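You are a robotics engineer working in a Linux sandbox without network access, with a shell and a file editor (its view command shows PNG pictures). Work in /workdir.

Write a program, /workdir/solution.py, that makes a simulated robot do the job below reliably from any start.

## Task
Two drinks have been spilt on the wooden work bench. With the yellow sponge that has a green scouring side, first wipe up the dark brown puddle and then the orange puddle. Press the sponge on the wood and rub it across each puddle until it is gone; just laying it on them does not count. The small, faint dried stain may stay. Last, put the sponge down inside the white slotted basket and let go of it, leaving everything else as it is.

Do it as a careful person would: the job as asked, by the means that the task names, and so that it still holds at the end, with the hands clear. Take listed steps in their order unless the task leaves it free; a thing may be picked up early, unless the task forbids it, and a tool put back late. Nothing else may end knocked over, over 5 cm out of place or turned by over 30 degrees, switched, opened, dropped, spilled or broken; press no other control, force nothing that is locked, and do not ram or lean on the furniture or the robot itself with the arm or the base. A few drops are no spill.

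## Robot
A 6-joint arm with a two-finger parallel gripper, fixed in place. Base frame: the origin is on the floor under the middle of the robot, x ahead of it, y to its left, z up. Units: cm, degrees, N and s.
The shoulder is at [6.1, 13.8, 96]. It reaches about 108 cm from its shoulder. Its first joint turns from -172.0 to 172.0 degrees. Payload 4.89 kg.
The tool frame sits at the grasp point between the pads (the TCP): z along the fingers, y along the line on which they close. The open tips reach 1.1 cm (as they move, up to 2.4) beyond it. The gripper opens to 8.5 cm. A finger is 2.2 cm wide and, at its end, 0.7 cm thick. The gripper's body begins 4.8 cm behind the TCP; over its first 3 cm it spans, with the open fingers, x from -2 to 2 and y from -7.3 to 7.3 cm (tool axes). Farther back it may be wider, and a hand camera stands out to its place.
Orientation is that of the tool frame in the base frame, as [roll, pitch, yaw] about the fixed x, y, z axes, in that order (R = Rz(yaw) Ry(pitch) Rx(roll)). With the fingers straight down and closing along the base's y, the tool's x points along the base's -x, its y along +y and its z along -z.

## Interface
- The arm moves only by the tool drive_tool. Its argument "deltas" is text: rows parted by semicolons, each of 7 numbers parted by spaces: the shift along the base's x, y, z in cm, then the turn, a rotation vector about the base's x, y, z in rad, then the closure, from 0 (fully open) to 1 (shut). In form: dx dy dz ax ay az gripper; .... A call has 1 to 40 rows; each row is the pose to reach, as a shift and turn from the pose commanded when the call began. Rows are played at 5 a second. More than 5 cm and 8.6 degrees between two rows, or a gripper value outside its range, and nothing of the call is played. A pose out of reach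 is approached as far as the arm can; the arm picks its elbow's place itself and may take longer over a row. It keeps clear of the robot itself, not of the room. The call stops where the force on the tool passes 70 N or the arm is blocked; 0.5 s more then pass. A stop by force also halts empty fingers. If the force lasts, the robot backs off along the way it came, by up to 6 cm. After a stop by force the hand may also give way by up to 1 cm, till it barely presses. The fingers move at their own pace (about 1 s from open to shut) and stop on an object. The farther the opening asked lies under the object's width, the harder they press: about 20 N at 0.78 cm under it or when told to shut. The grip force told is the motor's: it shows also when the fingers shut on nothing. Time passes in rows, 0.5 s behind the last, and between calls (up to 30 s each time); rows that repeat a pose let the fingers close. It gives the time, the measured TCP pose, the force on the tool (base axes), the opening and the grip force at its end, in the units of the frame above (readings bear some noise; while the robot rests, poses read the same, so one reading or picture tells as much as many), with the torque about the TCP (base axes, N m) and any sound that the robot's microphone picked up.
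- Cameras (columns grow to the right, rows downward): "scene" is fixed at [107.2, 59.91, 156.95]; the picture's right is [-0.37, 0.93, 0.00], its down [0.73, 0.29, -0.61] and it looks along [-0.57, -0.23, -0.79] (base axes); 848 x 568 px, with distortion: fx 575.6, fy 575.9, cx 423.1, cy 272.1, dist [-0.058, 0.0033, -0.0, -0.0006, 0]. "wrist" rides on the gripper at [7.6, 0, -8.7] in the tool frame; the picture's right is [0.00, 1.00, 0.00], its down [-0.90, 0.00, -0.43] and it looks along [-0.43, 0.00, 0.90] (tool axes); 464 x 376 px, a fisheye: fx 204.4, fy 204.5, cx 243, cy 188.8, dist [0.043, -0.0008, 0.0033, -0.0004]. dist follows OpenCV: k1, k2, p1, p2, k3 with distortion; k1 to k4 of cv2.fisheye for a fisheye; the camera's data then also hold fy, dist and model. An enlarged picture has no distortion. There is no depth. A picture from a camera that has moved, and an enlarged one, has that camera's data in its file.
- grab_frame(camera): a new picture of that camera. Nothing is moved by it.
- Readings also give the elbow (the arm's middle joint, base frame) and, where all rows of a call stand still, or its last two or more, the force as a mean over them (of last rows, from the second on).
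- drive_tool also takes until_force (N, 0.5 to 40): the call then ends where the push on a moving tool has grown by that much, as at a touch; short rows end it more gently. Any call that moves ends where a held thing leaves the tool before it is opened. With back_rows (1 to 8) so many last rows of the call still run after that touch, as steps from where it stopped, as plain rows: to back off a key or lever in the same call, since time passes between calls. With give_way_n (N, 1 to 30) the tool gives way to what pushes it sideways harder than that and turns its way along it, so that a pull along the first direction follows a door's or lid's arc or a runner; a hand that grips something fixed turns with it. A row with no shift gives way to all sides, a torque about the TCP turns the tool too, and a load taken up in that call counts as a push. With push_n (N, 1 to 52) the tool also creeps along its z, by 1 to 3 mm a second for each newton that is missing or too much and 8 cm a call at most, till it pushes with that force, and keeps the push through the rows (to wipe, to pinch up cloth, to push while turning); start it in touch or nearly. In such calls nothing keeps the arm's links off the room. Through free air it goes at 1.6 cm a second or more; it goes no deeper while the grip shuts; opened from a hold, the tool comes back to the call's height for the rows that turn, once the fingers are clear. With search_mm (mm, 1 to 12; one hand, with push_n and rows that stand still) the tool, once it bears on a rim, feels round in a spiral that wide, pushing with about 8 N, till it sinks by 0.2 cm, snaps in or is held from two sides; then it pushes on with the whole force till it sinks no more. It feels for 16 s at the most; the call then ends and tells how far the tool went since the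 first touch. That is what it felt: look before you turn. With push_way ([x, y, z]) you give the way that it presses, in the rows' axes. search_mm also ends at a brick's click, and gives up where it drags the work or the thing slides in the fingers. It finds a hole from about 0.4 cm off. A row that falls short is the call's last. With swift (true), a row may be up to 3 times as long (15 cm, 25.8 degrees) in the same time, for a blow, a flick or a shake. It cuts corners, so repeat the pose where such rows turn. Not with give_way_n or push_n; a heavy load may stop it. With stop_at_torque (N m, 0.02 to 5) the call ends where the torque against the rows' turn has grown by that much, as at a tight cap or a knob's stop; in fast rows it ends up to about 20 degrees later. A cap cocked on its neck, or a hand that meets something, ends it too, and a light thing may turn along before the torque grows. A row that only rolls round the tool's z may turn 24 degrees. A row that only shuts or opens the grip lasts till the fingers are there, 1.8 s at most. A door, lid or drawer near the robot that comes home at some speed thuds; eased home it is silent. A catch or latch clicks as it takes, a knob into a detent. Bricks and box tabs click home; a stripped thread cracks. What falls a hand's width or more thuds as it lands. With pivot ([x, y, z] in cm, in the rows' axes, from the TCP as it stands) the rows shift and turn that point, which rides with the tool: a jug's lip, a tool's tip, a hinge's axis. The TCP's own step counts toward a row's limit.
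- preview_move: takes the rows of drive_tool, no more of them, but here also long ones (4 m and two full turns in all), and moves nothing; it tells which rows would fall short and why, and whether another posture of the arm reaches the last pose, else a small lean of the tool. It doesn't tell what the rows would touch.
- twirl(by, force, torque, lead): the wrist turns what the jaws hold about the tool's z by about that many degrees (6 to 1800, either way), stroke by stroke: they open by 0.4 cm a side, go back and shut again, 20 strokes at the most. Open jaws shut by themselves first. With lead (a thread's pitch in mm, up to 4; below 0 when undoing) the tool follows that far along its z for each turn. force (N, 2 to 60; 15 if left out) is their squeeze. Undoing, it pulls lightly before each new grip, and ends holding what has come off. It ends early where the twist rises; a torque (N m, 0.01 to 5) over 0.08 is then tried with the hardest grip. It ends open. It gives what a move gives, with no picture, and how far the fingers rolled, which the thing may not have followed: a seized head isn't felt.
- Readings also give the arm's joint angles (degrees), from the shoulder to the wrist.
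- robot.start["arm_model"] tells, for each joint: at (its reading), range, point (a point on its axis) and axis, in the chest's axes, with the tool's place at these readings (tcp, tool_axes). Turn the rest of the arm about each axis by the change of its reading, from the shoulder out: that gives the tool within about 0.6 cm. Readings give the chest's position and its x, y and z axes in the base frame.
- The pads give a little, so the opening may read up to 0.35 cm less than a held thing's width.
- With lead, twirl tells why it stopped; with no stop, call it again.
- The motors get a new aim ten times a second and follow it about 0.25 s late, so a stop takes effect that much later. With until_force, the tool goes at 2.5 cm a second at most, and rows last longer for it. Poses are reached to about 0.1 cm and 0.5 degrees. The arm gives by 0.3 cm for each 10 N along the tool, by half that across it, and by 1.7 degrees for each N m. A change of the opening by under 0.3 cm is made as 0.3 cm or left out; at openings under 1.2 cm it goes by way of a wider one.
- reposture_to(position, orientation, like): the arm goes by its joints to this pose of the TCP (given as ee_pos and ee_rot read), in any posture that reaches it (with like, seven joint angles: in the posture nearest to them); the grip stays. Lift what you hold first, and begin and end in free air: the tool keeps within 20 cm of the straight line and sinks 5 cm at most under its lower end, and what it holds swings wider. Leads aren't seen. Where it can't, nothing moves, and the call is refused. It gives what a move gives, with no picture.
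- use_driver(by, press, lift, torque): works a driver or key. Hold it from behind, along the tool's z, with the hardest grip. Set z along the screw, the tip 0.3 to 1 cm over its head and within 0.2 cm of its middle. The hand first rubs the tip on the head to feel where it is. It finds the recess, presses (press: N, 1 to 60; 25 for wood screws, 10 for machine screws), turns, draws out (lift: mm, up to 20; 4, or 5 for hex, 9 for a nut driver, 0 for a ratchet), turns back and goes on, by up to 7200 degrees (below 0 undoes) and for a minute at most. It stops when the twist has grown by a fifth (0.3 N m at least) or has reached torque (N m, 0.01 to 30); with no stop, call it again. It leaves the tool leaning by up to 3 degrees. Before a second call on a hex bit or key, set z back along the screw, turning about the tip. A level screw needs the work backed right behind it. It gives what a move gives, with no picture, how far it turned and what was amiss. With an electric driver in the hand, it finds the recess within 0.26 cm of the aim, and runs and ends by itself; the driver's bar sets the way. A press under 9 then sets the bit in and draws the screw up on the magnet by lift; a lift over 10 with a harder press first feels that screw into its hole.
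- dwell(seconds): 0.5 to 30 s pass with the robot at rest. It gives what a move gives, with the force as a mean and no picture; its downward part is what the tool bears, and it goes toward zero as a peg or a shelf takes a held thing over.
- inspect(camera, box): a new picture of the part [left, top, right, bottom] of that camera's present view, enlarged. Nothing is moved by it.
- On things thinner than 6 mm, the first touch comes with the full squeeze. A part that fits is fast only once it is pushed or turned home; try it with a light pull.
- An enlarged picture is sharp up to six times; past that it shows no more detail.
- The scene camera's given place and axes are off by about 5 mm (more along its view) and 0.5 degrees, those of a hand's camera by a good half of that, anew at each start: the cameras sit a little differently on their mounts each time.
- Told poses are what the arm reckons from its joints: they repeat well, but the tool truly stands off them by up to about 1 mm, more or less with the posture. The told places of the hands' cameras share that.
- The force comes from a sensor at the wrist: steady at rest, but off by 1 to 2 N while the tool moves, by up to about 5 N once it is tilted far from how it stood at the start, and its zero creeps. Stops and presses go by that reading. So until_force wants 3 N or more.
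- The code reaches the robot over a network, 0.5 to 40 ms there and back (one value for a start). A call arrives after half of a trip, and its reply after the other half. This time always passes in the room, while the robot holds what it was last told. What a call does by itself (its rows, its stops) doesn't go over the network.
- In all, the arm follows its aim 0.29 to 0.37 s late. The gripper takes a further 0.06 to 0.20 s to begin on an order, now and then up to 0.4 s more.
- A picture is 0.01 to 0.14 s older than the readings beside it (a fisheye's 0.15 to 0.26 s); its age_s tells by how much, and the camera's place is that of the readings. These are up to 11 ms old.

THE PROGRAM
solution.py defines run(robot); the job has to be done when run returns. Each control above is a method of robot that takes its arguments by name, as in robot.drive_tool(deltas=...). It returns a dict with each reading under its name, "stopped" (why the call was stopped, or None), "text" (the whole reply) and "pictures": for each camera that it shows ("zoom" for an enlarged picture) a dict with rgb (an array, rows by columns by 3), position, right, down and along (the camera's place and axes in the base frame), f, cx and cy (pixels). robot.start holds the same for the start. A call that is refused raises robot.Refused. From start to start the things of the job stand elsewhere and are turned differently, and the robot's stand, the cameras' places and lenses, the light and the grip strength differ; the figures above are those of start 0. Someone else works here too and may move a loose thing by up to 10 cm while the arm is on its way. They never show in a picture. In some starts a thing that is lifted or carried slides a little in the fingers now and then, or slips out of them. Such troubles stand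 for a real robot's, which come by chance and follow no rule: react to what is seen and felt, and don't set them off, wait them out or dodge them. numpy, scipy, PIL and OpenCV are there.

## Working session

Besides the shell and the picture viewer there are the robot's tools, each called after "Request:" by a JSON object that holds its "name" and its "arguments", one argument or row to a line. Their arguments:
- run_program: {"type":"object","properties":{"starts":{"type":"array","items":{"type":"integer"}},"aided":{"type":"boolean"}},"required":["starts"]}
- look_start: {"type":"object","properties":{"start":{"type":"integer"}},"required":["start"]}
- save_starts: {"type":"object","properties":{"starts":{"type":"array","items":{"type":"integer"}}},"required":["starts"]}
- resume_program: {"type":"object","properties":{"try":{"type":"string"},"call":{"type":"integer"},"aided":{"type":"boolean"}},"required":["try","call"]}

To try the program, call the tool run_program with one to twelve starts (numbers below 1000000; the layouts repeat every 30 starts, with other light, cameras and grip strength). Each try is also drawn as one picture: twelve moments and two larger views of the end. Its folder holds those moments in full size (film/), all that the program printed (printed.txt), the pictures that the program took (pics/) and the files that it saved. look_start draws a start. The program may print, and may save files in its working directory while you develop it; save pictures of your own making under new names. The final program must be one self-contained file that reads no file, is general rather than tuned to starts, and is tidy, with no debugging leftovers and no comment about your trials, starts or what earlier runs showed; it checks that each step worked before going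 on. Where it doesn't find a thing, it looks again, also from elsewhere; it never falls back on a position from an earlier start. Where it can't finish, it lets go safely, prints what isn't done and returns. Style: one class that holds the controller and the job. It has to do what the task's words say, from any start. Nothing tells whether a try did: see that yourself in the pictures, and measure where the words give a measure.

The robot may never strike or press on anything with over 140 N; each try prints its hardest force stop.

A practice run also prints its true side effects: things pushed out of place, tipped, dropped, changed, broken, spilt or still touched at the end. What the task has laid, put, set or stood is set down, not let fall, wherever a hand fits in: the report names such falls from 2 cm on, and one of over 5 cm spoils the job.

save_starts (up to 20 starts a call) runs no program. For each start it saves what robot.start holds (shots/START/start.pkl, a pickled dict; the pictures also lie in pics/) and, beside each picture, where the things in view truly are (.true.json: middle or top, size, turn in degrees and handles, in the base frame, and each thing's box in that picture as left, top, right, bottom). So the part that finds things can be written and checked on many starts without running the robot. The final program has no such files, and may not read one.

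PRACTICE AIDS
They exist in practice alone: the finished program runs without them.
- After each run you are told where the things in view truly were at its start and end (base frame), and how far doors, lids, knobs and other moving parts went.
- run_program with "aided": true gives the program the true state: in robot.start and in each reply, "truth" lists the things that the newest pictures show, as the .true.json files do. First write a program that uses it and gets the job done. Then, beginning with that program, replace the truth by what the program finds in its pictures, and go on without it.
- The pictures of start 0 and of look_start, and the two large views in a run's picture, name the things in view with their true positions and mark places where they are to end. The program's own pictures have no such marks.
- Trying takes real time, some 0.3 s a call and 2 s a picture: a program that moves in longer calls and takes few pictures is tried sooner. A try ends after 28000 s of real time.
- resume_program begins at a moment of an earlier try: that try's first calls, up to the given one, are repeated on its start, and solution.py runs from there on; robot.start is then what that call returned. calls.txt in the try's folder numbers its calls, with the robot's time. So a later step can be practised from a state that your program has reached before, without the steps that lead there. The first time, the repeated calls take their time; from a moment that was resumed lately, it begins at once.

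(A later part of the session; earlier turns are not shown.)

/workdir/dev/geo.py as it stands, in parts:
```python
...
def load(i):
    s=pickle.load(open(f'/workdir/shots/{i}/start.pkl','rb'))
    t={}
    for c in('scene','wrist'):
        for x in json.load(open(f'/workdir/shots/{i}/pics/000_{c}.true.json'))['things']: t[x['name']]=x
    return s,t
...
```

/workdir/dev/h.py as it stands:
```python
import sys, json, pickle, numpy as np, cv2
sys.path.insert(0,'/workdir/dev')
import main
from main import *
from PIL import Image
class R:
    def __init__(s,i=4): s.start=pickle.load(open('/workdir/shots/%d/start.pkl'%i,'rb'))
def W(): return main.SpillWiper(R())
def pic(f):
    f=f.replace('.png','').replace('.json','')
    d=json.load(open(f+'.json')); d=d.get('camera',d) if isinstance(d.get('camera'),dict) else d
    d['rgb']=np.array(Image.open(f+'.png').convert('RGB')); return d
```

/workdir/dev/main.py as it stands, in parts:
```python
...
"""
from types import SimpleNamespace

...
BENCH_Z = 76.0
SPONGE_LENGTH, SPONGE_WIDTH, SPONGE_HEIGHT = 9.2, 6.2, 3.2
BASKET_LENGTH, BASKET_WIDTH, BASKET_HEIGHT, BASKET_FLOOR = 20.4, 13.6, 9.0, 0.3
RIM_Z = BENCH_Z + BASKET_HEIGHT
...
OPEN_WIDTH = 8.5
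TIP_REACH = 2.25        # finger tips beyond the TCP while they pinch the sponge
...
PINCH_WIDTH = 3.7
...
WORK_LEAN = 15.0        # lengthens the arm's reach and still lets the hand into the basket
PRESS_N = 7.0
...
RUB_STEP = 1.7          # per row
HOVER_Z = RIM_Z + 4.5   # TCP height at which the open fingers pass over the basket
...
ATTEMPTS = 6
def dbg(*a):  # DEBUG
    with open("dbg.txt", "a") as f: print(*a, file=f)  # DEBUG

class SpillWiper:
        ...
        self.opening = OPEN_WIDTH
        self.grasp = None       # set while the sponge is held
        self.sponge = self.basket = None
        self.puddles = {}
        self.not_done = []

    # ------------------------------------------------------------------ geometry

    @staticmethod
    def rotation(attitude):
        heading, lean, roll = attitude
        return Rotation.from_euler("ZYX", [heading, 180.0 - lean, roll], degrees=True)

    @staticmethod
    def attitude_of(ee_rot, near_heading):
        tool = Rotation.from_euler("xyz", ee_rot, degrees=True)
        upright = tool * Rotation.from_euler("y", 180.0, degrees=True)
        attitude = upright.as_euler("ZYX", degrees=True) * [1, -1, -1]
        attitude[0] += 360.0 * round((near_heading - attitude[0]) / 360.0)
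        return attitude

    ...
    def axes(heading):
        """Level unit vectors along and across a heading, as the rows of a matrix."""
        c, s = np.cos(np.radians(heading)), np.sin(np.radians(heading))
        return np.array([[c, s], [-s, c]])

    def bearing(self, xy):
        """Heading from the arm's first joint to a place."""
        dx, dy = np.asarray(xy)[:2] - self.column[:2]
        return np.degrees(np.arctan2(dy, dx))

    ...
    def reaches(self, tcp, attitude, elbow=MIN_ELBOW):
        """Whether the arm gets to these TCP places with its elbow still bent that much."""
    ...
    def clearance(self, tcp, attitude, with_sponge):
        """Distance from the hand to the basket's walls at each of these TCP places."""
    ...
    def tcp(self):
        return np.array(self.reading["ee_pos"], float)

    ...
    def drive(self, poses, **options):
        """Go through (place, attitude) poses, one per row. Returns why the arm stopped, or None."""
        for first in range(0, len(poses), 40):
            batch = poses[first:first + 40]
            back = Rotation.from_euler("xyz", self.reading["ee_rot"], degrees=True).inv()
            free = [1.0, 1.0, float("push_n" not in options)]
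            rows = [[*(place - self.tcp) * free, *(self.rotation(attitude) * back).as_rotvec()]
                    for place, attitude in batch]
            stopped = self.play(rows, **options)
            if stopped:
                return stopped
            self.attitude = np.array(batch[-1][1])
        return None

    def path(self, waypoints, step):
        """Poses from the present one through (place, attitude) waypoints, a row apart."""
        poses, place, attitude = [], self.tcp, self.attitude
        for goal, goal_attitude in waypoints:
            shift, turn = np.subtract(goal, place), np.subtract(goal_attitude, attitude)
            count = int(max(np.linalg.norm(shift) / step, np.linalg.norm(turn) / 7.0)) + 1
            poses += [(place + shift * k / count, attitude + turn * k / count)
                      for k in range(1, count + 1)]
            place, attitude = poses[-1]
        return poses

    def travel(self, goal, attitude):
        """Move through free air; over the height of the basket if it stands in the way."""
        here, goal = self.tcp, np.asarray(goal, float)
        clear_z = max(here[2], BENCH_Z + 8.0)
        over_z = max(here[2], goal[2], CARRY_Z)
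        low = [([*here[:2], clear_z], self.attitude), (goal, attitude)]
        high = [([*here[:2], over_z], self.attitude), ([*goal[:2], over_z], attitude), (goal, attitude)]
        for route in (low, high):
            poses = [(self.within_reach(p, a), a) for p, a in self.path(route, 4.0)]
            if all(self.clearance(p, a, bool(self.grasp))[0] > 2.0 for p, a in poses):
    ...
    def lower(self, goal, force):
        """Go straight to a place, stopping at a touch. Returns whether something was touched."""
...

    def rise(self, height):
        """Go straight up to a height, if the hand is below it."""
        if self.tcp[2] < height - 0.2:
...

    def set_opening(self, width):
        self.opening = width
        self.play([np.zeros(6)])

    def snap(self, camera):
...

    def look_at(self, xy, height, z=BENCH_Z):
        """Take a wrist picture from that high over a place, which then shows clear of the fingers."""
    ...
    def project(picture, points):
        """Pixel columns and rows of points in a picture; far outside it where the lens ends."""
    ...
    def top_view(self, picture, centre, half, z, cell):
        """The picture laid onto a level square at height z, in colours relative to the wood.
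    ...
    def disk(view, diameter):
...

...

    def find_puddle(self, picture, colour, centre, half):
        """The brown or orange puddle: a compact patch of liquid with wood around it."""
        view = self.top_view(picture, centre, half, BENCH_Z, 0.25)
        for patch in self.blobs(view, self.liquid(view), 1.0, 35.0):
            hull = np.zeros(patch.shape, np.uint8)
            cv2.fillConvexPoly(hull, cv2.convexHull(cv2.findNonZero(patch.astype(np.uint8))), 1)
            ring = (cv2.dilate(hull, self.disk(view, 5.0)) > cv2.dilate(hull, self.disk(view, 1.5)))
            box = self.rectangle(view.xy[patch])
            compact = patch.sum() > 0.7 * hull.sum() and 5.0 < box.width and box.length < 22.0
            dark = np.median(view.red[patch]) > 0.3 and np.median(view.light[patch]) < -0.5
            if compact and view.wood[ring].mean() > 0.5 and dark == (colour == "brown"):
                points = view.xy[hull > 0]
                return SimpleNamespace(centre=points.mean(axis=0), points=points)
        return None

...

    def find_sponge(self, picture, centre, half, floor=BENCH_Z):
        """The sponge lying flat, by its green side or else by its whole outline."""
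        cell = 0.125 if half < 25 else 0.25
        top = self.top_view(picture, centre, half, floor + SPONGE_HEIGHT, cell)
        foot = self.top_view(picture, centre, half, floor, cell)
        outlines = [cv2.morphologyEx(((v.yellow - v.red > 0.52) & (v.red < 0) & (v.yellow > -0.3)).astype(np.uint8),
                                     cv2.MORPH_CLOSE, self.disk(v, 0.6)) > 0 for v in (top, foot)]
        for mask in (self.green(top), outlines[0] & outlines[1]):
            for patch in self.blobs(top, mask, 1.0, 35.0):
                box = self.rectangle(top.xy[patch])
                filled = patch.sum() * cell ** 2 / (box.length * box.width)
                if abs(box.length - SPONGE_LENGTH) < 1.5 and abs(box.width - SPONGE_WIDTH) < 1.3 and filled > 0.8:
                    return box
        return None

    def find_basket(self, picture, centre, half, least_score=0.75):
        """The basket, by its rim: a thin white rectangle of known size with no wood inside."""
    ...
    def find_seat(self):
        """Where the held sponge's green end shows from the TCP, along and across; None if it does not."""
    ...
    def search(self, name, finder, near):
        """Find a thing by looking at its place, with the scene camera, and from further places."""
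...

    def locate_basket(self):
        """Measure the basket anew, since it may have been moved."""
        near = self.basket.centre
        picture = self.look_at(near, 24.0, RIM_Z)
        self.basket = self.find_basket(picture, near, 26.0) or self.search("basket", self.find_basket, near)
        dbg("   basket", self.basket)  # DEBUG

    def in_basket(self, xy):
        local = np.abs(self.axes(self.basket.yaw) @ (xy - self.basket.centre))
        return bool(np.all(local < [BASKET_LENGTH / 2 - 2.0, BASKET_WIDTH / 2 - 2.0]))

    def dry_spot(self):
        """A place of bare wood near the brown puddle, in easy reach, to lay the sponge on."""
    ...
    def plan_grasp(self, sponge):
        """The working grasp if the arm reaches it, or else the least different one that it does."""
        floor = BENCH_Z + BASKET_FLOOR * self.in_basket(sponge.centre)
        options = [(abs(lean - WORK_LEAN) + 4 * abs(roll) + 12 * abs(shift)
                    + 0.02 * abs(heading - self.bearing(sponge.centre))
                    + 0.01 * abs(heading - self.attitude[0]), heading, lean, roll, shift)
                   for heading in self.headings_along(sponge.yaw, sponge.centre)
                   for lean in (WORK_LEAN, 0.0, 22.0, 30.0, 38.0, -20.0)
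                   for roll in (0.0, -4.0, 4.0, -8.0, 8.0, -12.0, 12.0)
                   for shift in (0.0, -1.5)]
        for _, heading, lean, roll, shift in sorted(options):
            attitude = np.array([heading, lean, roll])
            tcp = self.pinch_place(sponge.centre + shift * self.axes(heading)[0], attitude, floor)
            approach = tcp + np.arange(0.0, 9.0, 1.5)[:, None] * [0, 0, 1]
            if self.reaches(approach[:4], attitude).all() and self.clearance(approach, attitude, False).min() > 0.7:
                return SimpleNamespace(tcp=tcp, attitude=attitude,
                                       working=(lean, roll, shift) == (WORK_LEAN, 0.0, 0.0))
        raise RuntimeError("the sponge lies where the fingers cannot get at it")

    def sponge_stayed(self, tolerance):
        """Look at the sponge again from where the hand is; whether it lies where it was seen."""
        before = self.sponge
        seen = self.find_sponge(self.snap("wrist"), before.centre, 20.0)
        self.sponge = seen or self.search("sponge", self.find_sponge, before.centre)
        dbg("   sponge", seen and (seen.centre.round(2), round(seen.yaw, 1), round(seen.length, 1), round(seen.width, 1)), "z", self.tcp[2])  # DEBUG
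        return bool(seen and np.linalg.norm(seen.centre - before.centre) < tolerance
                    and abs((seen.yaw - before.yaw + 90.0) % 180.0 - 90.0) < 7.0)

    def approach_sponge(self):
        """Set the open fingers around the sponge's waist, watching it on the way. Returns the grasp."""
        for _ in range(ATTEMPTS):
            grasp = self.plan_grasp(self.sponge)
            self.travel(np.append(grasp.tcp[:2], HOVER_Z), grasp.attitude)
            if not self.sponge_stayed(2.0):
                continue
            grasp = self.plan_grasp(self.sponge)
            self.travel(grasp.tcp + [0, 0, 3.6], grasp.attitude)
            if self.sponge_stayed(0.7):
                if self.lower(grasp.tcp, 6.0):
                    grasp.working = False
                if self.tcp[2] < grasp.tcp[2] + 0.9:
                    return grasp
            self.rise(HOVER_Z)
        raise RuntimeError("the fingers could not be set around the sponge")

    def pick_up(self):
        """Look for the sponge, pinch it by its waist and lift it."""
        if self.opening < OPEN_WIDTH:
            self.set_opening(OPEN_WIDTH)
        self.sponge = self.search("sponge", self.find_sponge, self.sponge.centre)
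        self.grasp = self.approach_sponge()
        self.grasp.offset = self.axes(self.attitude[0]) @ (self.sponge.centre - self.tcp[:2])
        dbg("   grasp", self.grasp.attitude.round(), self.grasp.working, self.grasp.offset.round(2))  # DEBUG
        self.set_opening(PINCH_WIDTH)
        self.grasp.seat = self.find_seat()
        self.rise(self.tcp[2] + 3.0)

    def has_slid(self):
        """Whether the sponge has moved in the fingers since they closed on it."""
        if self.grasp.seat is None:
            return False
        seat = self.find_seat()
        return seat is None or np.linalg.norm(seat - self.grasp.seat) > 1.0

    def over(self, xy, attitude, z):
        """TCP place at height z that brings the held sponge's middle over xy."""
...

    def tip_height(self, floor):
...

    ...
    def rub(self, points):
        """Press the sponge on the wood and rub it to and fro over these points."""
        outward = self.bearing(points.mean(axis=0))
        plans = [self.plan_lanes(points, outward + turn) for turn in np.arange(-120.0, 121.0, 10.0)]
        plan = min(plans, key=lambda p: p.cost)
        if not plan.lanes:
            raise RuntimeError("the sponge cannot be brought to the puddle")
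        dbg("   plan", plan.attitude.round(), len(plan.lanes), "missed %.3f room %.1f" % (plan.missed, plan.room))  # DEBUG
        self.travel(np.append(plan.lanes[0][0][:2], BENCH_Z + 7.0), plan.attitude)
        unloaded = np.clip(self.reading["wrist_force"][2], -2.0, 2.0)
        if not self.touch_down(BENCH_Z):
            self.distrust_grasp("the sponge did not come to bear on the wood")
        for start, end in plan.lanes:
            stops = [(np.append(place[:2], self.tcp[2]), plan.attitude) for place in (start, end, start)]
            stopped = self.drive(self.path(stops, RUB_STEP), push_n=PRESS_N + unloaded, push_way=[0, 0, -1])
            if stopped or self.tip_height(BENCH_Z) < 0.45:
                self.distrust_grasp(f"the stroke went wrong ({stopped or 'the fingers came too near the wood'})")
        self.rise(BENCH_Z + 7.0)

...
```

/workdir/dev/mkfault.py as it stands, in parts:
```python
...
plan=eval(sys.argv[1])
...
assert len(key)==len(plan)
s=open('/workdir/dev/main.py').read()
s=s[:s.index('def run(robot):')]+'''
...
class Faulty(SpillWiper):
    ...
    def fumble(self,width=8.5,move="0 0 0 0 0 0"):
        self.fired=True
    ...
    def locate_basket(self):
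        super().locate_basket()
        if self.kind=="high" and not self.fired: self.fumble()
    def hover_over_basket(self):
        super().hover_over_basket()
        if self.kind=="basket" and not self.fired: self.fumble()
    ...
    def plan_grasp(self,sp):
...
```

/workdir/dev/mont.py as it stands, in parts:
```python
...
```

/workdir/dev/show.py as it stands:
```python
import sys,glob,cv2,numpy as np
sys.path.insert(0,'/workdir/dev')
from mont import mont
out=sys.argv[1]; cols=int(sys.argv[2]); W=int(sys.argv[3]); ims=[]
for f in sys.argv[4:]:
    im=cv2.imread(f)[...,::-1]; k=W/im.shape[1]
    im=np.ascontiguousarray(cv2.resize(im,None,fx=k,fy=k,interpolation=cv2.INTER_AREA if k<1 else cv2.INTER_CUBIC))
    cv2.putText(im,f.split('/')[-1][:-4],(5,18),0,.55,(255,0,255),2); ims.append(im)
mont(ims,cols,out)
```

```bash
cd /workdir && n=$(grep -n FAULT runs/009_start6/dbg.txt | cut -d: -f1); sed -n "$n,+34p" runs/009_start6/dbg.txt | cut -c1-150; ls runs/009_start6/pics/*_wrist.png | sed -n 17,30p | tr '\n' ' '; python3 dev/show.py /tmp/a.png 4 400 $(ls runs/009_start4/pics/*_wrist.png | sed -n 9,12p) $(ls runs/009_start6/pics/*_wrist.png | sed -n 19,26p)
```

```text
   FAULT basket [44.08 67.07 91.43]
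   seat -7.78 -0.16 width 2.34
      drive 9 [] 81.6 [62.59, 52.88, 100.6] [-0.1, 0.0, -0.5] 3.74 0.0 None []
      drive 1 [] 84.0 [62.65, 52.79, 100.62] [0.0, 0.1, 0.2] 8.51 0.1 None []
      drive 4 [] 85.5 [66.21, 56.32, 100.72] [-0.2, -0.4, 0.2] 8.51 0.0 None []
      drive 9 [] 88.0 [43.27, 65.65, 89.5] [0.6, 0.5, 0.2] 8.51 0.0 None []
   sponge (array([43.68, 66.1 ]), 45.0, 8.2, 6.3) z 89.5
      drive 5 [] 89.7 [43.46, 65.85, 83.13] [0.1, -0.4, -0.2] 8.51 0.0 None []
      drive 7 [] 91.8 [46.2, 70.48, 100.67] [0.5, 0.2, -0.2] 8.51 0.0 None []
   sponge None z 100.67
      drive 6 [] 93.7 [43.38, 65.71, 89.5] [0.1, 0.8, 0.2] 8.51 0.0 None []
   sponge (array([43.62, 66.06]), 43.5, 8.3, 6.3) z 89.5
      drive 5 [] 95.5 [43.38, 65.85, 83.11] [-0.7, 0.1, 0.0] 8.51 0.0 None []
      drive 7 [] 97.6 [46.12, 70.4, 100.78] [0.1, -0.2, 0.2] 8.51 0.0 None []
   sponge None z 100.78
      drive 6 [] 99.5 [43.38, 65.71, 89.49] [-0.2, 1.0, -0.3] 8.51 0.1 None []
   sponge (array([43.68, 66.08]), 43.2, 8.3, 6.4) z 89.49
      drive 5 [] 101.2 [43.46, 65.91, 83.08] [0.0, -0.5, -0.9] 8.51 0.2 None []
      drive 7 [] 103.3 [46.13, 70.38, 100.68] [0.4, 0.3, 0.0] 8.51 0.1 None []
   sponge None z 100.68
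      drive 6 [] 105.2 [43.34, 65.66, 89.53] [-0.2, 0.7, 0.5] 8.51 0.0 None []
   sponge (array([43.67, 66.07]), 43.5, 8.3, 6.3) z 89.53
      drive 5 [] 106.9 [43.47, 65.91, 83.05] [-0.4, -0.5, -0.5] 8.51 0.0 None []
      drive 7 [] 109.0 [46.15, 70.4, 100.78] [0.4, 0.0, 0.4] 8.51 0.2 None []
   sponge None z 100.78
      drive 6 [] 110.9 [43.42, 65.66, 89.46] [0.7, 0.1, 0.5] 8.51 0.0 None []
   sponge (array([43.66, 66.09]), 44.1, 8.3, 6.3) z 89.46
      drive 5 [] 112.6 [43.38, 65.88, 83.13] [0.0, -0.7, 0.1] 8.51 0.1 None []
      drive 7 [] 114.8 [46.14, 70.49, 100.7] [-0.2, 0.2, -0.6] 8.51 0.1 None []
   sponge None z 100.7
      drive 6 [] 116.7 [43.43, 65.68, 89.52] [0.4, 0.6, 0.4] 8.51 0.0 None []
   sponge (array([43.66, 66.09]), 45.0, 8.3, 6.4) z 89.52
      drive 5 [] 118.4 [43.45, 65.87, 83.09] [0.5, -0.2, 0.0] 8.51 0.0 None []
      drive 7 [] 120.5 [46.16, 70.5, 100.71] [-0.5, 0.4, 0.0] 8.51 0.1 None []
   sponge None z 100.71
runs/009_start6/pics/055_wrist.png runs/009_start6/pics/057_wrist.png runs/009_start6/pics/061_wrist.png runs/009_start6/pics/066_wrist.png runs/009_start6/pics/068_wrist.png runs/009_start6/pics/071_wrist.png runs/009_start6/pics/073_wrist.png runs/009_start6/pics/075_wrist.png runs/009_start6/pics/078_wrist.png runs/009_start6/pics/080_wrist.png runs/009_start6/pics/082_wrist.png runs/009_start6/pics/085_wrist.png runs/009_start6/pics/087_wrist.png runs/009_start6/pics/089_wrist.png 
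```

View /tmp/a.png

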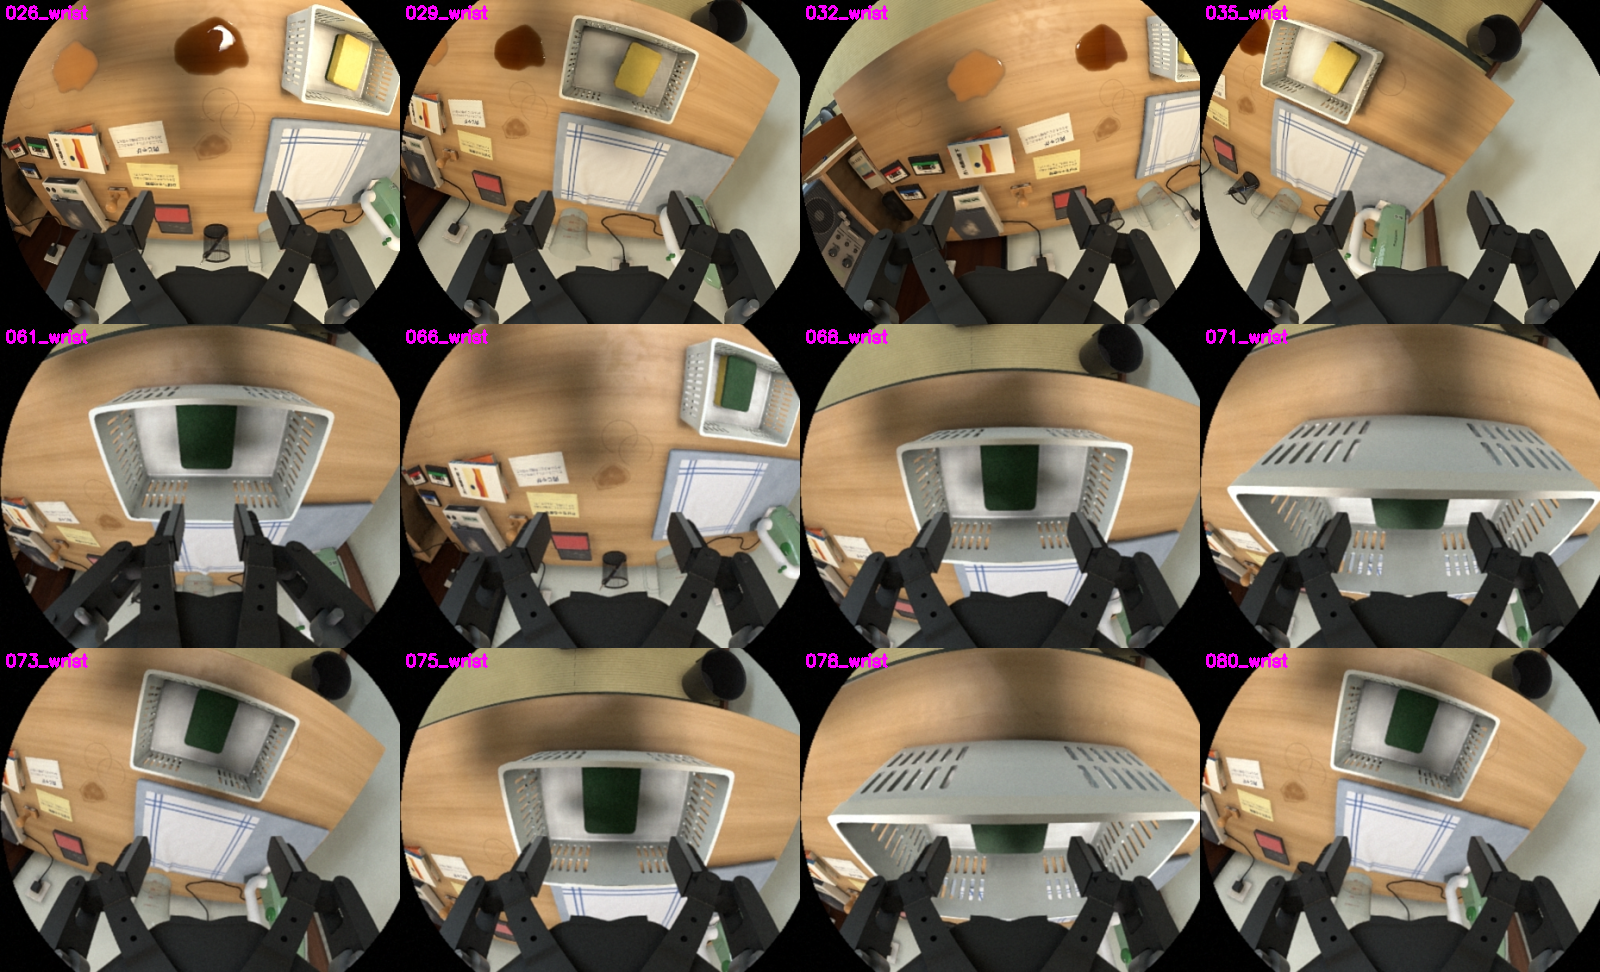

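```bash
cd /workdir && cat > dev/t12.py <<'EOF'
from h import *
import glob
w=W(); rows=[]
for n in ('026','029','035'):
    p=pic('runs/009_start4/pics/%s_wrist'%n); c=np.array([41.1,70.4])
    v=w.top_view(p,c,24,79.5,.15)
    m=np.linalg.norm(v.xy-c,axis=-1)<2.4
    print(n,[np.percentile(a[m],[3,50,97]).round(2) for a in (v.red,v.yellow,v.yellow-v.red,v.light)])
    u,vv=w.project(p,np.dstack([v.xy,np.full(v.xy.shape[:2],79.5)])); im=cv2.remap(p['rgb'],u,vv,cv2.INTER_LINEAR)
    g=lambda a:np.dstack([np.clip(a,0,255)]*3).astype('u1')
    rows.append(np.hstack([im,g(128+300*v.red),g(128+200*v.yellow),g(255*((v.yellow-v.red>0.3)&(v.red<-0.08)&(v.yellow>-0.3)))]))
Image.fromarray(np.vstack(rows)).save('/tmp/a.png')
# yellow flank while held, dry and soaked
for d in ('008_start1','008_start15','008_start16'):
    for f in sorted(glob.glob('runs/%s/pics/*_wrist.png'%d))[-14::6]:
        p=pic(f); r=np.log(cv2.blur(p['rgb'].astype('f4'),(9,5))+4)
        a=r[155,243]; b=np.median(r[60:120,150:330].reshape(-1,3),axis=0)
        print(d,f[-13:-10],'red %.2f yellow %.2f'%(a[0]-a[1]-b[0]+b[1],a[1]-a[2]-b[1]+b[2]))
EOF
python3 dev/t12.py
```

```text
026 [array([-0.25, -0.24, -0.23]), array([0.12, 0.14, 0.16]), array([0.36, 0.37, 0.38]), array([0.42, 0.43, 0.44])]
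029 [array([-0.11, -0.09, -0.08]), array([0.35, 0.38, 0.4 ]), array([0.45, 0.47, 0.49]), array([-0.16, -0.06,  0.07])]
035 [array([-0.15, -0.12, -0.09]), array([0.23, 0.29, 0.36]), array([0.38, 0.41, 0.45]), array([0.4 , 0.5 , 0.55])]
008_start1 036 red -0.08 yellow 0.34
008_start1 058 red -0.23 yellow 0.14
008_start1 080 red 0.02 yellow 0.60
008_start15 016 red -0.14 yellow 0.36
008_start15 038 red -0.22 yellow 0.16
008_start15 058 red 0.05 yellow 0.62
008_start16 016 red -0.12 yellow 0.32
008_start16 038 red -0.21 yellow 0.11
008_start16 058 red 0.03 yellow 0.59
```

View /tmp/a.png

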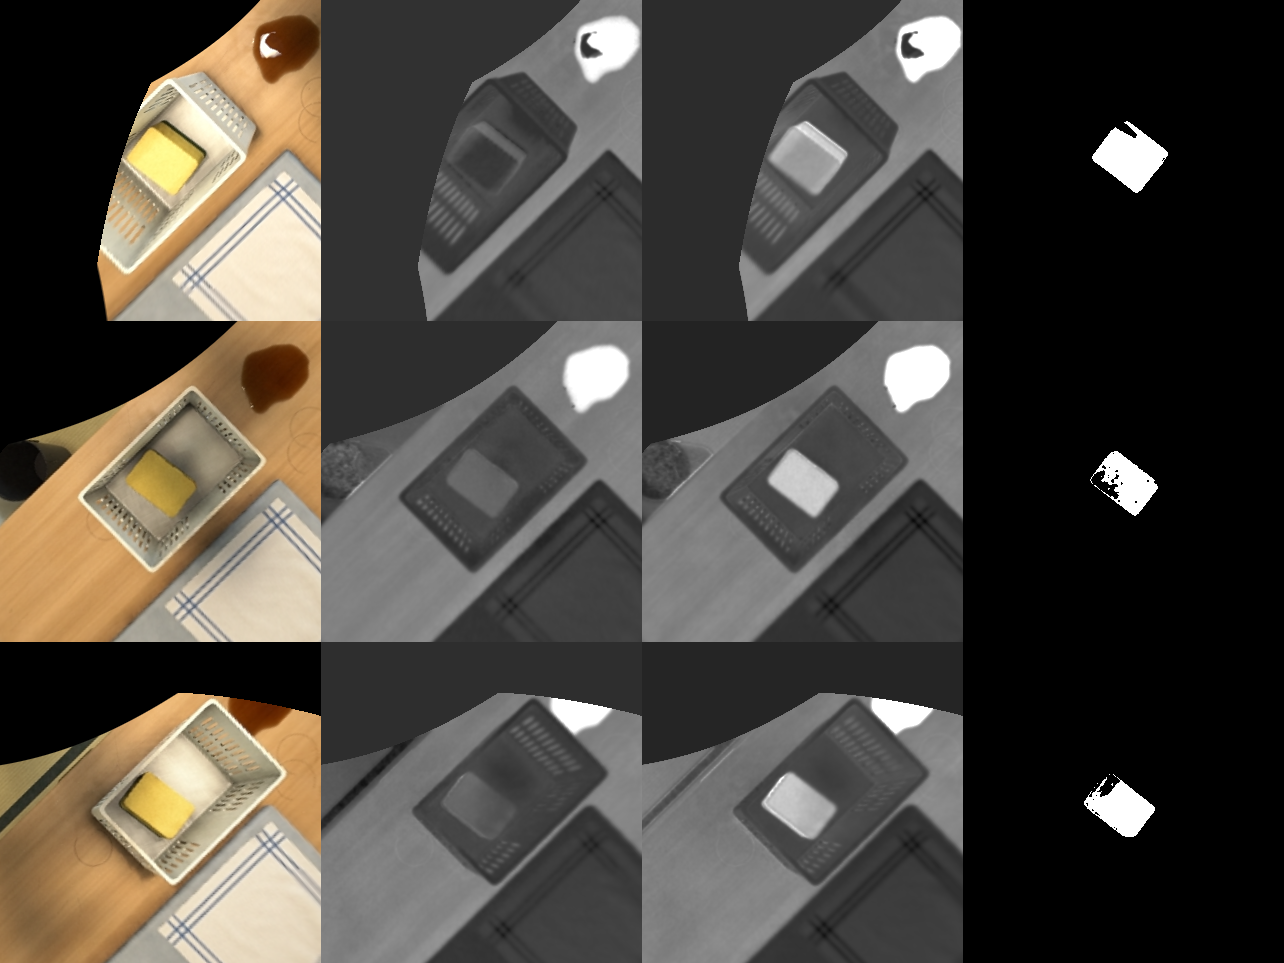

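```bash
cd /workdir && python3 - <<'EOF'
import pickle,glob
f=glob.glob('runs/002_start4/*_wrist.pkl')[0]; o=pickle.load(open(f,'rb')); print({k:(v if k not in('pictures','text','truth') else '..') for k,v in o.items()})
s=open('dev/main.py').read()
def rep(a,b):
    global s
    assert s.count(a)==1,(s.count(a),a)
    s=s.replace(a,b)
def between(a,b,new):
    global s
    i=s.index(a); j=s.index(b,i)
    s=s[:i]+new+s[j:]
between("    def find_sponge(","        for mask in (self.green",'''    def find_sponge(self, picture, centre, half):
        """The sponge lying flat: by its green side, or by its outline if it has turned over."""
        cell = 0.125 if half < 25 else 0.25
        top, foot = (self.top_view(picture, centre, half, z, cell) for z in (BENCH_Z + SPONGE_HEIGHT, BENCH_Z))
        outlines = [cv2.morphologyEx(self.green_or_yellow(view).astype(np.uint8), cv2.MORPH_CLOSE, self.disk(view, 0.6))
                    for view in (top, foot)]
''')
rep("outlines[0] & outlines[1]):","(outlines[0] & outlines[1]) > 0):")
rep('''    def find_puddle(''','''    @staticmethod
    def green_or_yellow(view):
        return (view.red < 0.04) & (view.yellow - view.red > 0.27) & (view.yellow > -0.3)

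    def find_puddle(''')
between("    def locate_basket(","    def in_basket(",'''    def locate_basket(self):
        """Measure the basket anew from beside it, since it may have been moved."""
        near = self.basket.centre
        beside = self.puddles["brown"].centre - near
        picture = self.look_at(near + 14.0 * beside / np.linalg.norm(beside), 24.0, RIM_Z)
        self.basket = self.find_basket(picture, near, 26.0) or self.search("basket", self.find_basket, near)
        dbg("   basket", self.basket)  # DEBUG

''')
rep('''        floor = BENCH_Z + BASKET_FLOOR * self.in_basket(sponge.centre)
''','''        inside = self.in_basket(sponge.centre)
        floor = BENCH_Z + BASKET_FLOOR * inside
''')
rep('''                return SimpleNamespace(tcp=tcp, attitude=attitude,
                                       working=(lean, roll, shift) == (WORK_LEAN, 0.0, 0.0))
''','''                working = (lean, roll, shift) == (WORK_LEAN, 0.0, 0.0) and not inside
                return SimpleNamespace(tcp=tcp, attitude=attitude, working=working)
''')
rep('''        before = self.sponge
        seen = self.find_sponge(''','''        before = self.sponge
        if self.in_basket(before.centre):       # the walls hide it from close by
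            return True
        seen = self.find_sponge(''')
rep('''            self.travel(grasp.tcp + [0, 0, 3.6], grasp.attitude)
            if self.sponge_stayed(0.7):
''','''            self.travel(np.append(grasp.tcp[:2], HOVER_Z), grasp.attitude)
            if not self.lower(grasp.tcp + [0, 0, 3.6], 6.0) and self.sponge_stayed(0.7):
''')
rep('''        self.grasp = self.approach_sponge()
''','''        if self.in_basket(self.sponge.centre):  # seen whole only from right above
            self.sponge = self.search("sponge", self.find_sponge, self.sponge.centre)
        self.grasp = self.approach_sponge()
''')
open('dev/main.py','w').write(s)
EOF
python3 dev/t6.py s | cut -c1-130; cat > dev/t7.py <<'EOF'
from h import *
w=W()
for n in ('026','029','032','035'):
    print(w.find_sponge(pic('runs/009_start4/pics/%s_wrist'%n),np.array([50.8,61.3]),48))
EOF
python3 dev/t7.py
```

```text
{'stopped': None, 'text': '..', 'taken': '', 'truth': '..', 'pictures': '..'}
0 0.84 +0 (9.3x6.2) | 0.46 -1 (8.9x6.1) | 0.44 -0 (9.0x6.0) | 0.19 -0 (9.0x6.2) | -- 0.2s
1 0.46 +0 (9.3x6.2) | 0.47 +0 (9.3x6.2) | 0.54 +1 (9.2x6.5) | 0.29 +0 (9.5x6.6) | -- 0.2s
2 0.70 -0 (9.3x6.2) | 0.59 -1 (9.1x6.2) | -- | 0.73 -1 (9.1x6.3) | -- 0.2s
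3 0.33 -1 (9.3x6.1) | 0.15 +0 (9.1x6.1) | -- | 0.01 -0 (9.2x6.4) | 0.08 -1 (9.3x6.4) 0.2s
4 1.00 +0 (9.2x6.2) 0.1s
5 1.82 -1 (9.0x6.0) | 0.46 -1 (9.0x6.2) | 0.48 -1 (9.0x6.2) | 0.58 -1 (9.4x6.5) | -- 0.2s
6 1.20 -1 (9.3x6.3) | 0.36 -0 (9.1x6.1) | -- | 0.43 -0 (9.1x6.3) | 0.47 -0 (9.1x6.3) 0.2s
7 0.67 -1 (9.3x6.4) | 0.17 +1 (9.1x6.2) | -- | 0.34 +0 (9.2x6.2) | -- 0.1s
8 1.19 +0 (9.6x6.4) | 0.26 +0 (9.3x6.2) | -- | 0.50 +0 (9.3x6.4) | -- 0.2s
9 0.79 +0 (9.5x6.4) | 0.81 -0 (8.9x6.1) | 1.00 +0 (9.1x6.1) | 0.55 -1 (9.0x6.2) | 1.13 -1 (9.3x6.0) 0.2s
10 1.30 +0 (9.6x6.3) | 0.57 +0 (9.1x6.2) | -- | 0.53 +0 (9.2x6.4) | 0.40 +0 (9.4x6.2) 0.2s
11 0.65 +1 (9.6x6.2) | 0.69 +0 (9.2x6.0) | 0.99 +0 (8.8x6.1) | 0.59 +0 (9.1x6.2) | -- 0.2s
12 0.54 +1 (9.2x6.1) | 0.32 +1 (8.8x6.0) | -- | 0.35 +1 (9.1x6.1) | -- 0.2s
13 1.21 +0 (9.3x6.1) | 0.45 +0 (9.0x6.1) | 0.09 +1 (8.9x6.2) | 0.31 -0 (9.2x6.3) | -- 0.2s
14 2.71 +1 (9.3x6.4) | 0.56 -1 (9.0x6.1) | -- | 0.60 -0 (9.0x6.1) | 0.60 -0 (8.5x6.3) 0.2s
15 2.30 -0 (9.7x6.6) | 0.27 +1 (8.9x6.0) | -- | 0.31 -0 (9.0x6.2) | 1.03 -0 (8.2x6.3) 0.2s
16 0.53 +1 (9.2x6.4) | 0.48 -1 (9.0x6.0) | 0.32 -1 (9.1x6.1) | 0.29 -1 (9.4x6.3) | -- 0.2s
17 0.32 -1 (9.3x6.2) | 0.29 -0 (9.2x6.2) | -- | 0.36 -1 (9.5x6.5) | -- 0.2s
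18 0.33 +1 (9.4x6.2) | 0.44 +1 (8.9x6.1) | 0.47 +0 (9.0x6.0) | 0.43 +1 (9.1x6.3) | -- 0.2s
19 0.66 +0 (9.4x6.2) | 0.36 -1 (9.2x6.3) | 0.36 +0 (9.0x6.6) | 0.21 -1 (9.4x6.5) | 0.56 +0 (9.5x6.1) 0.2s
namespace(centre=array([41.21500397, 70.70500183]), length=9.149999618530273, width=5.75, yaw=36.869895935058594)
namespace(centre=array([41.15562057, 70.74842072]), length=9.123433113098145, width=6.051137924194336, yaw=37.405357360839844)
None
namespace(centre=array([40.99711227, 70.81443024]), length=8.924064636230469, width=5.876288414001465, yaw=37.87498474121094)
```

```bash
cd /workdir && python3 - <<'EOF'
s=open('dev/mkfault.py').read()
s=s.replace('''        if self.kind=="high" and not self.fired: self.fumble()''','''        if self.kind=="high" and not self.fired:
            self.look_at(self.basket.centre,24.0,RIM_Z); self.fumble()
        if self.kind=="beside" and not self.fired: self.fumble()''')
open('dev/mkfault.py','w').write(s)
EOF
python3 dev/mkfault.py "{4:'high',6:'basket',15:'basket',11:'high',13:'beside',7:'beside'}"
```

```text
(no output)
```

Request:
{"name": "run_program", "arguments": {
  "starts": [4,6,15,11,13,7],
  "aided": true
}}

```text
start 4: the program ran to its end; ended at 144 s after 84 calls; force stops 0; side effects: sponge tipped; sponge was dropped, not set down; sponge was let fall 21 cm into its place; picture: runs/010_start4/film.png
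truly, at the start (base frame, cm): sponge middle [68.0, 61.4, 77.6]; white basket top [43.0, 69.0, 76.3], turned -42.0 degrees
truly, at the end (base frame, cm): sponge middle [43.3, 69.2, 78.0]; white basket top [42.9, 68.9, 76.3], turned -42.0 degrees; slotted basket middle [42.9, 68.9, 80.5], turned -45.0 degrees; handkerchief middle [59.2, 90.2, 77.9], its own corners [[41.6, 90.1, 77.9], [59.4, 72.8, 78.0], [76.5, 90.8, 77.9], [59.2, 107.7, 78.1]], 100% lying open; table ironing board middle [52.0, 97.3, 76.9], turned -45.0 degrees; iron heat dial middle [47.6, 112.2, 90.9], turned to 0.0 degrees (shut 0.0, open 270.0); iron middle [47.3, 112.4, 92.1], turned -53.0 degrees
truly, parts that move: iron heat dial turns from 0 (shut) to 270 (open) degrees: 0 at the start, 0 to 0 on the way, 0 at the end; right bench drawer slides from 0 (shut) to 320 (open) mm: 0 at the start, 0 to 0 on the way, 0 at the end; disc player play key slides from 0 (shut) to 2 (open) mm: -0 at the start, -0 to -0 on the way, -0 at the end; disc player skip key slides from 0 (shut) to 2 (open) mm: -0 at the start, -0 to -0 on the way, -0 at the end; disc player open catch slides from 0 (shut) to 6 (open) mm: -0 at the start, -0 to -0 on the way, -0 at the end; disc player lid turns from 0 (shut) to 100 (open) degrees: 0.1 at the start, 0.1 to 0.1 on the way, 0.1 at the end
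high
Trying again: the sponge is not between the fingers.
Both puddles are wiped up and the sponge lies in the basket.

start 6: the program ran to its end; ended at 142 s after 91 calls; force stops 0; side effects: sponge was dropped, not set down; sponge was let fall 10 cm into its place; picture: runs/010_start6/film.png
truly, at the start (base frame, cm): sponge middle [76.0, 42.3, 77.6]; white basket top [44.3, 67.5, 76.3], turned -43.0 degrees
truly, at the end (base frame, cm): sponge middle [44.5, 67.2, 78.0]; white basket top [44.1, 67.3, 76.3], turned -43.0 degrees; slotted basket middle [44.1, 67.3, 80.5], turned -46.0 degrees; handkerchief middle [61.1, 88.3, 77.9], its own corners [[43.5, 88.7, 77.9], [60.8, 70.8, 78.0], [78.4, 88.3, 77.9], [61.6, 105.7, 78.1]], 100% lying open; table ironing board middle [54.1, 95.6, 76.9], turned -46.0 degrees; iron heat dial middle [50.2, 110.6, 90.9], turned to 0.0 degrees (shut 0.0, open 270.0); iron middle [50.0, 110.8, 92.1], turned -55.0 degrees
truly, parts that move: disc player play key slides from 0 (shut) to 2 (open) mm: -0 at the start, -0 to -0 on the way, -0 at the end; disc player open catch slides from 0 (shut) to 6 (open) mm: -0 at the start, -0 to -0 on the way, -0 at the end; disc player skip key slides from 0 (shut) to 2 (open) mm: -0 at the start, -0 to -0 on the way, -0 at the end; disc player lid turns from 0 (shut) to 100 (open) degrees: 0.1 at the start, 0.1 to 0.1 on the way, 0.1 at the end; iron heat dial turns from 0 (shut) to 270 (open) degrees: 0 at the start, 0 to 0 on the way, 0 at the end
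basket
Trying again: the sponge has slid in the fingers.
Trying again: the sponge is not between the fingers.
Both puddles are wiped up and the sponge lies in the basket.

start 15: the program ran to its end; ended at 148 s after 99 calls; force stops 0; side effects: sponge was dropped, not set down; sponge was let fall 11 cm into its place; picture: runs/010_start15/film.png
truly, at the start (base frame, cm): sponge middle [73.2, 38.1, 77.6]; white basket top [47.1, 65.3, 76.3], turned -47.0 degrees
truly, at the end (base frame, cm): sponge middle [47.9, 64.9, 78.0]; white basket top [47.1, 65.3, 76.3], turned -47.0 degrees; slotted basket middle [47.1, 65.3, 80.5], turned -50.0 degrees; handkerchief middle [65.2, 84.9, 77.9], its own corners [[47.7, 86.4, 77.9], [63.8, 67.5, 78.0], [82.5, 83.8, 77.9], [66.9, 102.3, 78.1]], 100% lying open; table ironing board middle [58.8, 92.6, 76.9], turned -50.0 degrees; left bench drawer middle [49.5, 73.2, 64.5], slid to 0.0 (shut 0.0, open 32.0); iron heat dial middle [55.8, 107.9, 90.9], turned to 0.0 degrees (shut 0.0, open 270.0); iron middle [55.6, 108.1, 92.1], turned -58.0 degrees
truly, parts that move: right bench drawer slides from 0 (shut) to 320 (open) mm: 0 at the start, 0 to 0 on the way, 0 at the end; disc player play key slides from 0 (shut) to 2 (open) mm: -0 at the start, -0 to -0 on the way, -0 at the end; left bench drawer slides from 0 (shut) to 320 (open) mm: 0 at the start, 0 to 0 on the way, 0 at the end; disc player skip key slides from 0 (shut) to 2 (open) mm: -0 at the start, -0 to -0 on the way, -0 at the end; disc player open catch slides from 0 (shut) to 6 (open) mm: -0 at the start, -0 to -0 on the way, -0 at the end; disc player lid turns from 0 (shut) to 100 (open) degrees: 0.1 at the start,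 0.1 to 0.1 on the way, 0.1 at the end; iron heat dial turns from 0 (shut) to 270 (open) degrees: 0 at the start, 0 to 0 on the way, 0 at the end
basket
Trying again: the sponge has slid in the fingers.
Trying again: the sponge is not between the fingers.
Both puddles are wiped up and the sponge lies in the basket.

start 11: the program ran to its end; ended at 145 s after 87 calls; force stops 0; side effects: sponge tipped; sponge was dropped, not set down; sponge was let fall 21 cm into its place; picture: runs/010_start11/film.png
truly, at the start (base frame, cm): sponge middle [71.8, 69.2, 77.6]; white basket top [47.9, 71.9, 76.3], turned -40.0 degrees; slotted basket middle [47.9, 71.9, 80.5], turned -43.0 degrees
truly, at the end (base frame, cm): sponge middle [48.1, 71.9, 78.0]; white basket top [47.8, 71.9, 76.3], turned -40.0 degrees; slotted basket middle [47.8, 71.9, 80.5], turned -43.0 degrees; handkerchief middle [63.3, 93.7, 77.9], its own corners [[45.7, 93.0, 77.9], [64.2, 76.3, 78.0], [80.6, 94.9, 77.9], [62.7, 111.2, 78.1]], 100% lying open; table ironing board middle [55.9, 100.6, 76.9], turned -43.0 degrees; left bench drawer middle [49.2, 80.0, 64.5], slid to 0.0 (shut 0.0, open 32.0); iron heat dial middle [50.9, 115.3, 90.9], turned to 0.0 degrees (shut 0.0, open 270.0); iron middle [50.7, 115.5, 92.1], turned -51.0 degrees
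truly, parts that move: left bench drawer slides from 0 (shut) to 320 (open) mm: 0 at the start, 0 to 0 on the way, 0 at the end; iron heat dial turns from 0 (shut) to 270 (open) degrees: 0 at the start, 0 to 0 on the way, 0 at the end; right bench drawer slides from 0 (shut) to 320 (open) mm: 0 at the start, 0 to 0 on the way, 0 at the end; disc player play key slides from 0 (shut) to 2 (open) mm: -0 at the start, -0 to -0 on the way, -0 at the end; disc player skip key slides from 0 (shut) to 2 (open) mm: -0 at the start, -0 to -0 on the way, -0 at the end; disc player open catch slides from 0 (shut) to 6 (open) mm: -0 at the start, -0 to -0 on the way, -0 at the end; disc player lid turns from 0 (shut) to 100 (open) degrees: 0.1 at the start, 0.1 to 0.1 on the way, 0.1 at the end
high
Trying again: the sponge is not between the fingers.
Both puddles are wiped up and the sponge lies in the basket.

start 13: the program ran to its end; ended at 37 s after 34 calls; force stops 0; side effects: sponge was dropped, not set down; sponge was laid on the spill, not wiped over it; sponge was let fall 23 cm into its place; picture: runs/010_start13/film.png
truly, at the start (base frame, cm): sponge middle [83.1, 50.9, 77.6]; white basket top [56.4, 60.6, 76.3], turned -48.0 degrees; slotted basket middle [56.4, 60.6, 80.5], turned -51.0 degrees
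truly, at the end (base frame, cm): sponge middle [68.1, 50.6, 77.6]; white basket top [56.4, 60.6, 76.3], turned -48.0 degrees; slotted basket middle [56.4, 60.6, 80.5], turned -51.0 degrees; handkerchief middle [74.7, 80.0, 77.9], its own corners [[57.2, 81.7, 77.9], [73.1, 62.7, 78.0], [92.0, 78.7, 77.9], [76.6, 97.4, 78.1]], 100% lying open; recipe card middle [94.6, 41.5, 76.1], turned -47.0 degrees; recipe card middle [101.4, 49.0, 76.1], turned -54.0 degrees; left bench drawer middle [58.9, 68.4, 64.5], slid to 0.0 (shut 0.0, open 32.0); table ironing board middle [68.3, 87.8, 76.9], turned -51.0 degrees
truly, parts that move: left bench drawer slides from 0 (shut) to 320 (open) mm: 0 at the start, 0 to 0 on the way, 0 at the end; right bench drawer slides from 0 (shut) to 320 (open) mm: 0 at the start, 0 to 0 on the way, 0 at the end
beside
Trying again: the sponge is not between the fingers.
Trying again: the sponge lies where the fingers cannot get at it.
Trying again: the sponge lies where the fingers cannot get at it.
Trying again: the sponge lies where the fingers cannot get at it.
Trying again: the sponge lies where the fingers cannot get at it.
Trying again: the sponge lies where the fingers cannot get at it.
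Giving up: the sponge lies where the fingers cannot get at it.
Not done: wipe up the brown puddle; wipe up the orange puddle; put the sponge in the basket.

start 7: the program ran to its end; ended at 38 s after 34 calls; force stops 0; side effects: sponge was dropped, not set down; sponge was laid on the spill, not wiped over it; sponge was let fall 23 cm into its place; picture: runs/010_start7/film.png
truly, at the start (base frame, cm): sponge middle [66.1, 40.6, 77.6]; white basket top [43.5, 73.1, 76.3], turned -41.0 degrees
truly, at the end (base frame, cm): sponge middle [55.6, 62.9, 77.6]; white basket top [43.5, 73.1, 76.3], turned -41.0 degrees; slotted basket middle [43.5, 73.1, 80.5], turned -44.0 degrees; recipe card middle [83.7, 58.5, 76.1], turned -40.0 degrees; handkerchief middle [59.5, 94.5, 77.9], its own corners [[41.8, 94.2, 77.9], [59.9, 77.1, 78.0], [76.8, 95.3, 77.9], [59.3, 112.0, 78.1]], 100% lying open; recipe card middle [89.5, 66.8, 76.1], turned -47.0 degrees; table ironing board middle [52.2, 101.5, 76.9], turned -44.0 degrees
truly, parts that move: right bench drawer slides from 0 (shut) to 320 (open) mm: 0 at the start, 0 to 0 on the way, 0 at the end; left bench drawer slides from 0 (shut) to 320 (open) mm: 0 at the start, 0 to 0 on the way, 0 at the end
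beside
Trying again: the sponge is not between the fingers.
Trying again: the sponge lies where the fingers cannot get at it.
Trying again: the sponge lies where the fingers cannot get at it.
Trying again: the sponge lies where the fingers cannot get at it.
Trying again: the sponge lies where the fingers cannot get at it.
Trying again: the sponge lies where the fingers cannot get at it.
Giving up: the sponge lies where the fingers cannot get at it.
Not done: wipe up the brown puddle; wipe up the orange puddle; put the sponge in the basket.
```

```bash
cd /workdir && python3 - <<'EOF'
s=open('dev/main.py').read()
def rep(a,b):
    global s
    assert s.count(a)==1,(s.count(a),a)
    s=s.replace(a,b)
def between(a,b,new):
    global s
    i=s.index(a); j=s.index(b,i)
    s=s[:i]+new+s[j:]
rep('''    def in_basket(''','''    def locate_sponge(self):
        """Find the sponge anew and measure it from right above."""
        expected = self.sponge.centre
        self.sponge = self.search("sponge", self.find_sponge, expected)
        if np.linalg.norm(self.sponge.centre - expected) > 4.0:
            self.sponge = self.search("sponge", self.find_sponge, self.sponge.centre)

    def in_basket(''')
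rep('''        """The working grasp if the arm reaches it, or else the least different one that it does."""''','''        """The working grasp if it can be had, else the least different one that can, else None."""''')
rep('''        raise RuntimeError("the sponge lies where the fingers cannot get at it")
''','''        return None

    def drag_sponge(self):
        """Press the shut fingers on the sponge and draw it some way toward where it can be taken."""
        start = self.sponge.centre
        way = (self.basket.centre if self.in_basket(start) else self.dry_spot()) - start
        way *= 6.0 / max(np.linalg.norm(way), 6.0)
        tips = np.linspace([*start, BENCH_Z + SPONGE_HEIGHT], [*start + way, BENCH_Z + SPONGE_HEIGHT], 7)
        for turn, lean in product(sorted(range(-120, 121, 15), key=abs), (0.0, 15.0, 30.0)):
            attitude = np.array([self.bearing(start) + turn, lean, 0.0])
            track = tips - self.rotation(attitude).apply([0.0, 0.0, TIP_REACH])
            if self.reaches(track, attitude).all() and self.clearance(track, attitude, False).min() > 0.7:
                break
        else:
            raise RuntimeError("the sponge lies where the fingers cannot get at it")
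        dbg("   drag", start, way, attitude)  # DEBUG
        self.set_opening(1.5)
        self.travel(np.append(track[0, :2], HOVER_Z), attitude)
        if self.lower(track[0] - [0, 0, 1.8], 3.0) and self.tip_height(BENCH_Z) < SPONGE_HEIGHT + 1.0:
            self.press_along(track[-1:], 4.0)
        self.rise(HOVER_Z)
''')
between("    def sponge_stayed(","    def has_slid(",'''    def sponge_stayed(self, tolerance):
        """Look at the sponge again from where the hand is; whether it lies where it was seen."""
        before = self.sponge
        if self.in_basket(before.centre):       # the walls hide it from close by
            return True
        seen = self.find_sponge(self.snap("wrist"), before.centre, 20.0)
        dbg("   sponge", seen and (seen.centre.round(2), round(seen.yaw, 1), round(seen.length, 1), round(seen.width, 1)), "z", self.tcp[2])  # DEBUG
        if seen is None:
            return False
        self.sponge = seen
        turned = abs((seen.yaw - before.yaw + 90.0) % 180.0 - 90.0)
        return np.linalg.norm(seen.centre - before.centre) < tolerance and turned < 7.0

    def approach_sponge(self):
        """Set the open fingers around the sponge's waist, watching it on the way. Returns the grasp."""
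        for _ in range(ATTEMPTS):
            if self.opening < OPEN_WIDTH:
                self.set_opening(OPEN_WIDTH)
            self.locate_sponge()
            grasp = self.plan_grasp(self.sponge)
            if grasp is None:
                self.drag_sponge()
                continue
            self.travel(np.append(grasp.tcp[:2], HOVER_Z), grasp.attitude)
            if not self.sponge_stayed(2.0):
                continue
            grasp = self.plan_grasp(self.sponge) or grasp
            self.travel(np.append(grasp.tcp[:2], HOVER_Z), grasp.attitude)
            if not self.lower(grasp.tcp + [0, 0, 3.6], 6.0) and self.sponge_stayed(0.8):
                if self.lower(grasp.tcp, 6.0):
                    grasp.working = False
                if self.tcp[2] < grasp.tcp[2] + 0.9:
                    return grasp
            self.rise(HOVER_Z)
        raise RuntimeError("the fingers could not be set around the sponge")

    def pick_up(self):
        """Look for the sponge, pinch it by its waist and lift it."""
        self.grasp = self.approach_sponge()
        self.grasp.offset = self.axes(self.attitude[0]) @ (self.sponge.centre - self.tcp[:2])
        dbg("   grasp", self.grasp.attitude.round(), self.grasp.working, self.grasp.offset.round(2))  # DEBUG
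        self.set_opening(PINCH_WIDTH)
        self.grasp.seat = self.find_seat()
        self.rise(self.tcp[2] + 3.0)

''')
rep('''    def set_opening(''','''    def press_along(self, places, force):
        """Slide through places while pressing straight down. Returns why the arm stopped, or None."""
        waypoints = [(np.append(place[:2], self.tcp[2]), self.attitude) for place in places]
        return self.drive(self.path(waypoints, RUB_STEP), push_n=force, push_way=[0, 0, -1])

    def set_opening(''')
rep('''            stops = [(np.append(place[:2], self.tcp[2]), plan.attitude) for place in (start, end, start)]
            stopped = self.drive(self.path(stops, RUB_STEP), push_n=PRESS_N + unloaded, push_way=[0, 0, -1])
''','''            stopped = self.press_along([start, end, start], PRESS_N + unloaded)
''')
rep("from types import","from itertools import product\nfrom types import")
open('dev/main.py','w').write(s)
EOF
python3 dev/mkfault.py "{13:'beside',7:'beside',3:'beside',2:'beside'}"
```

```text
(no output)
```

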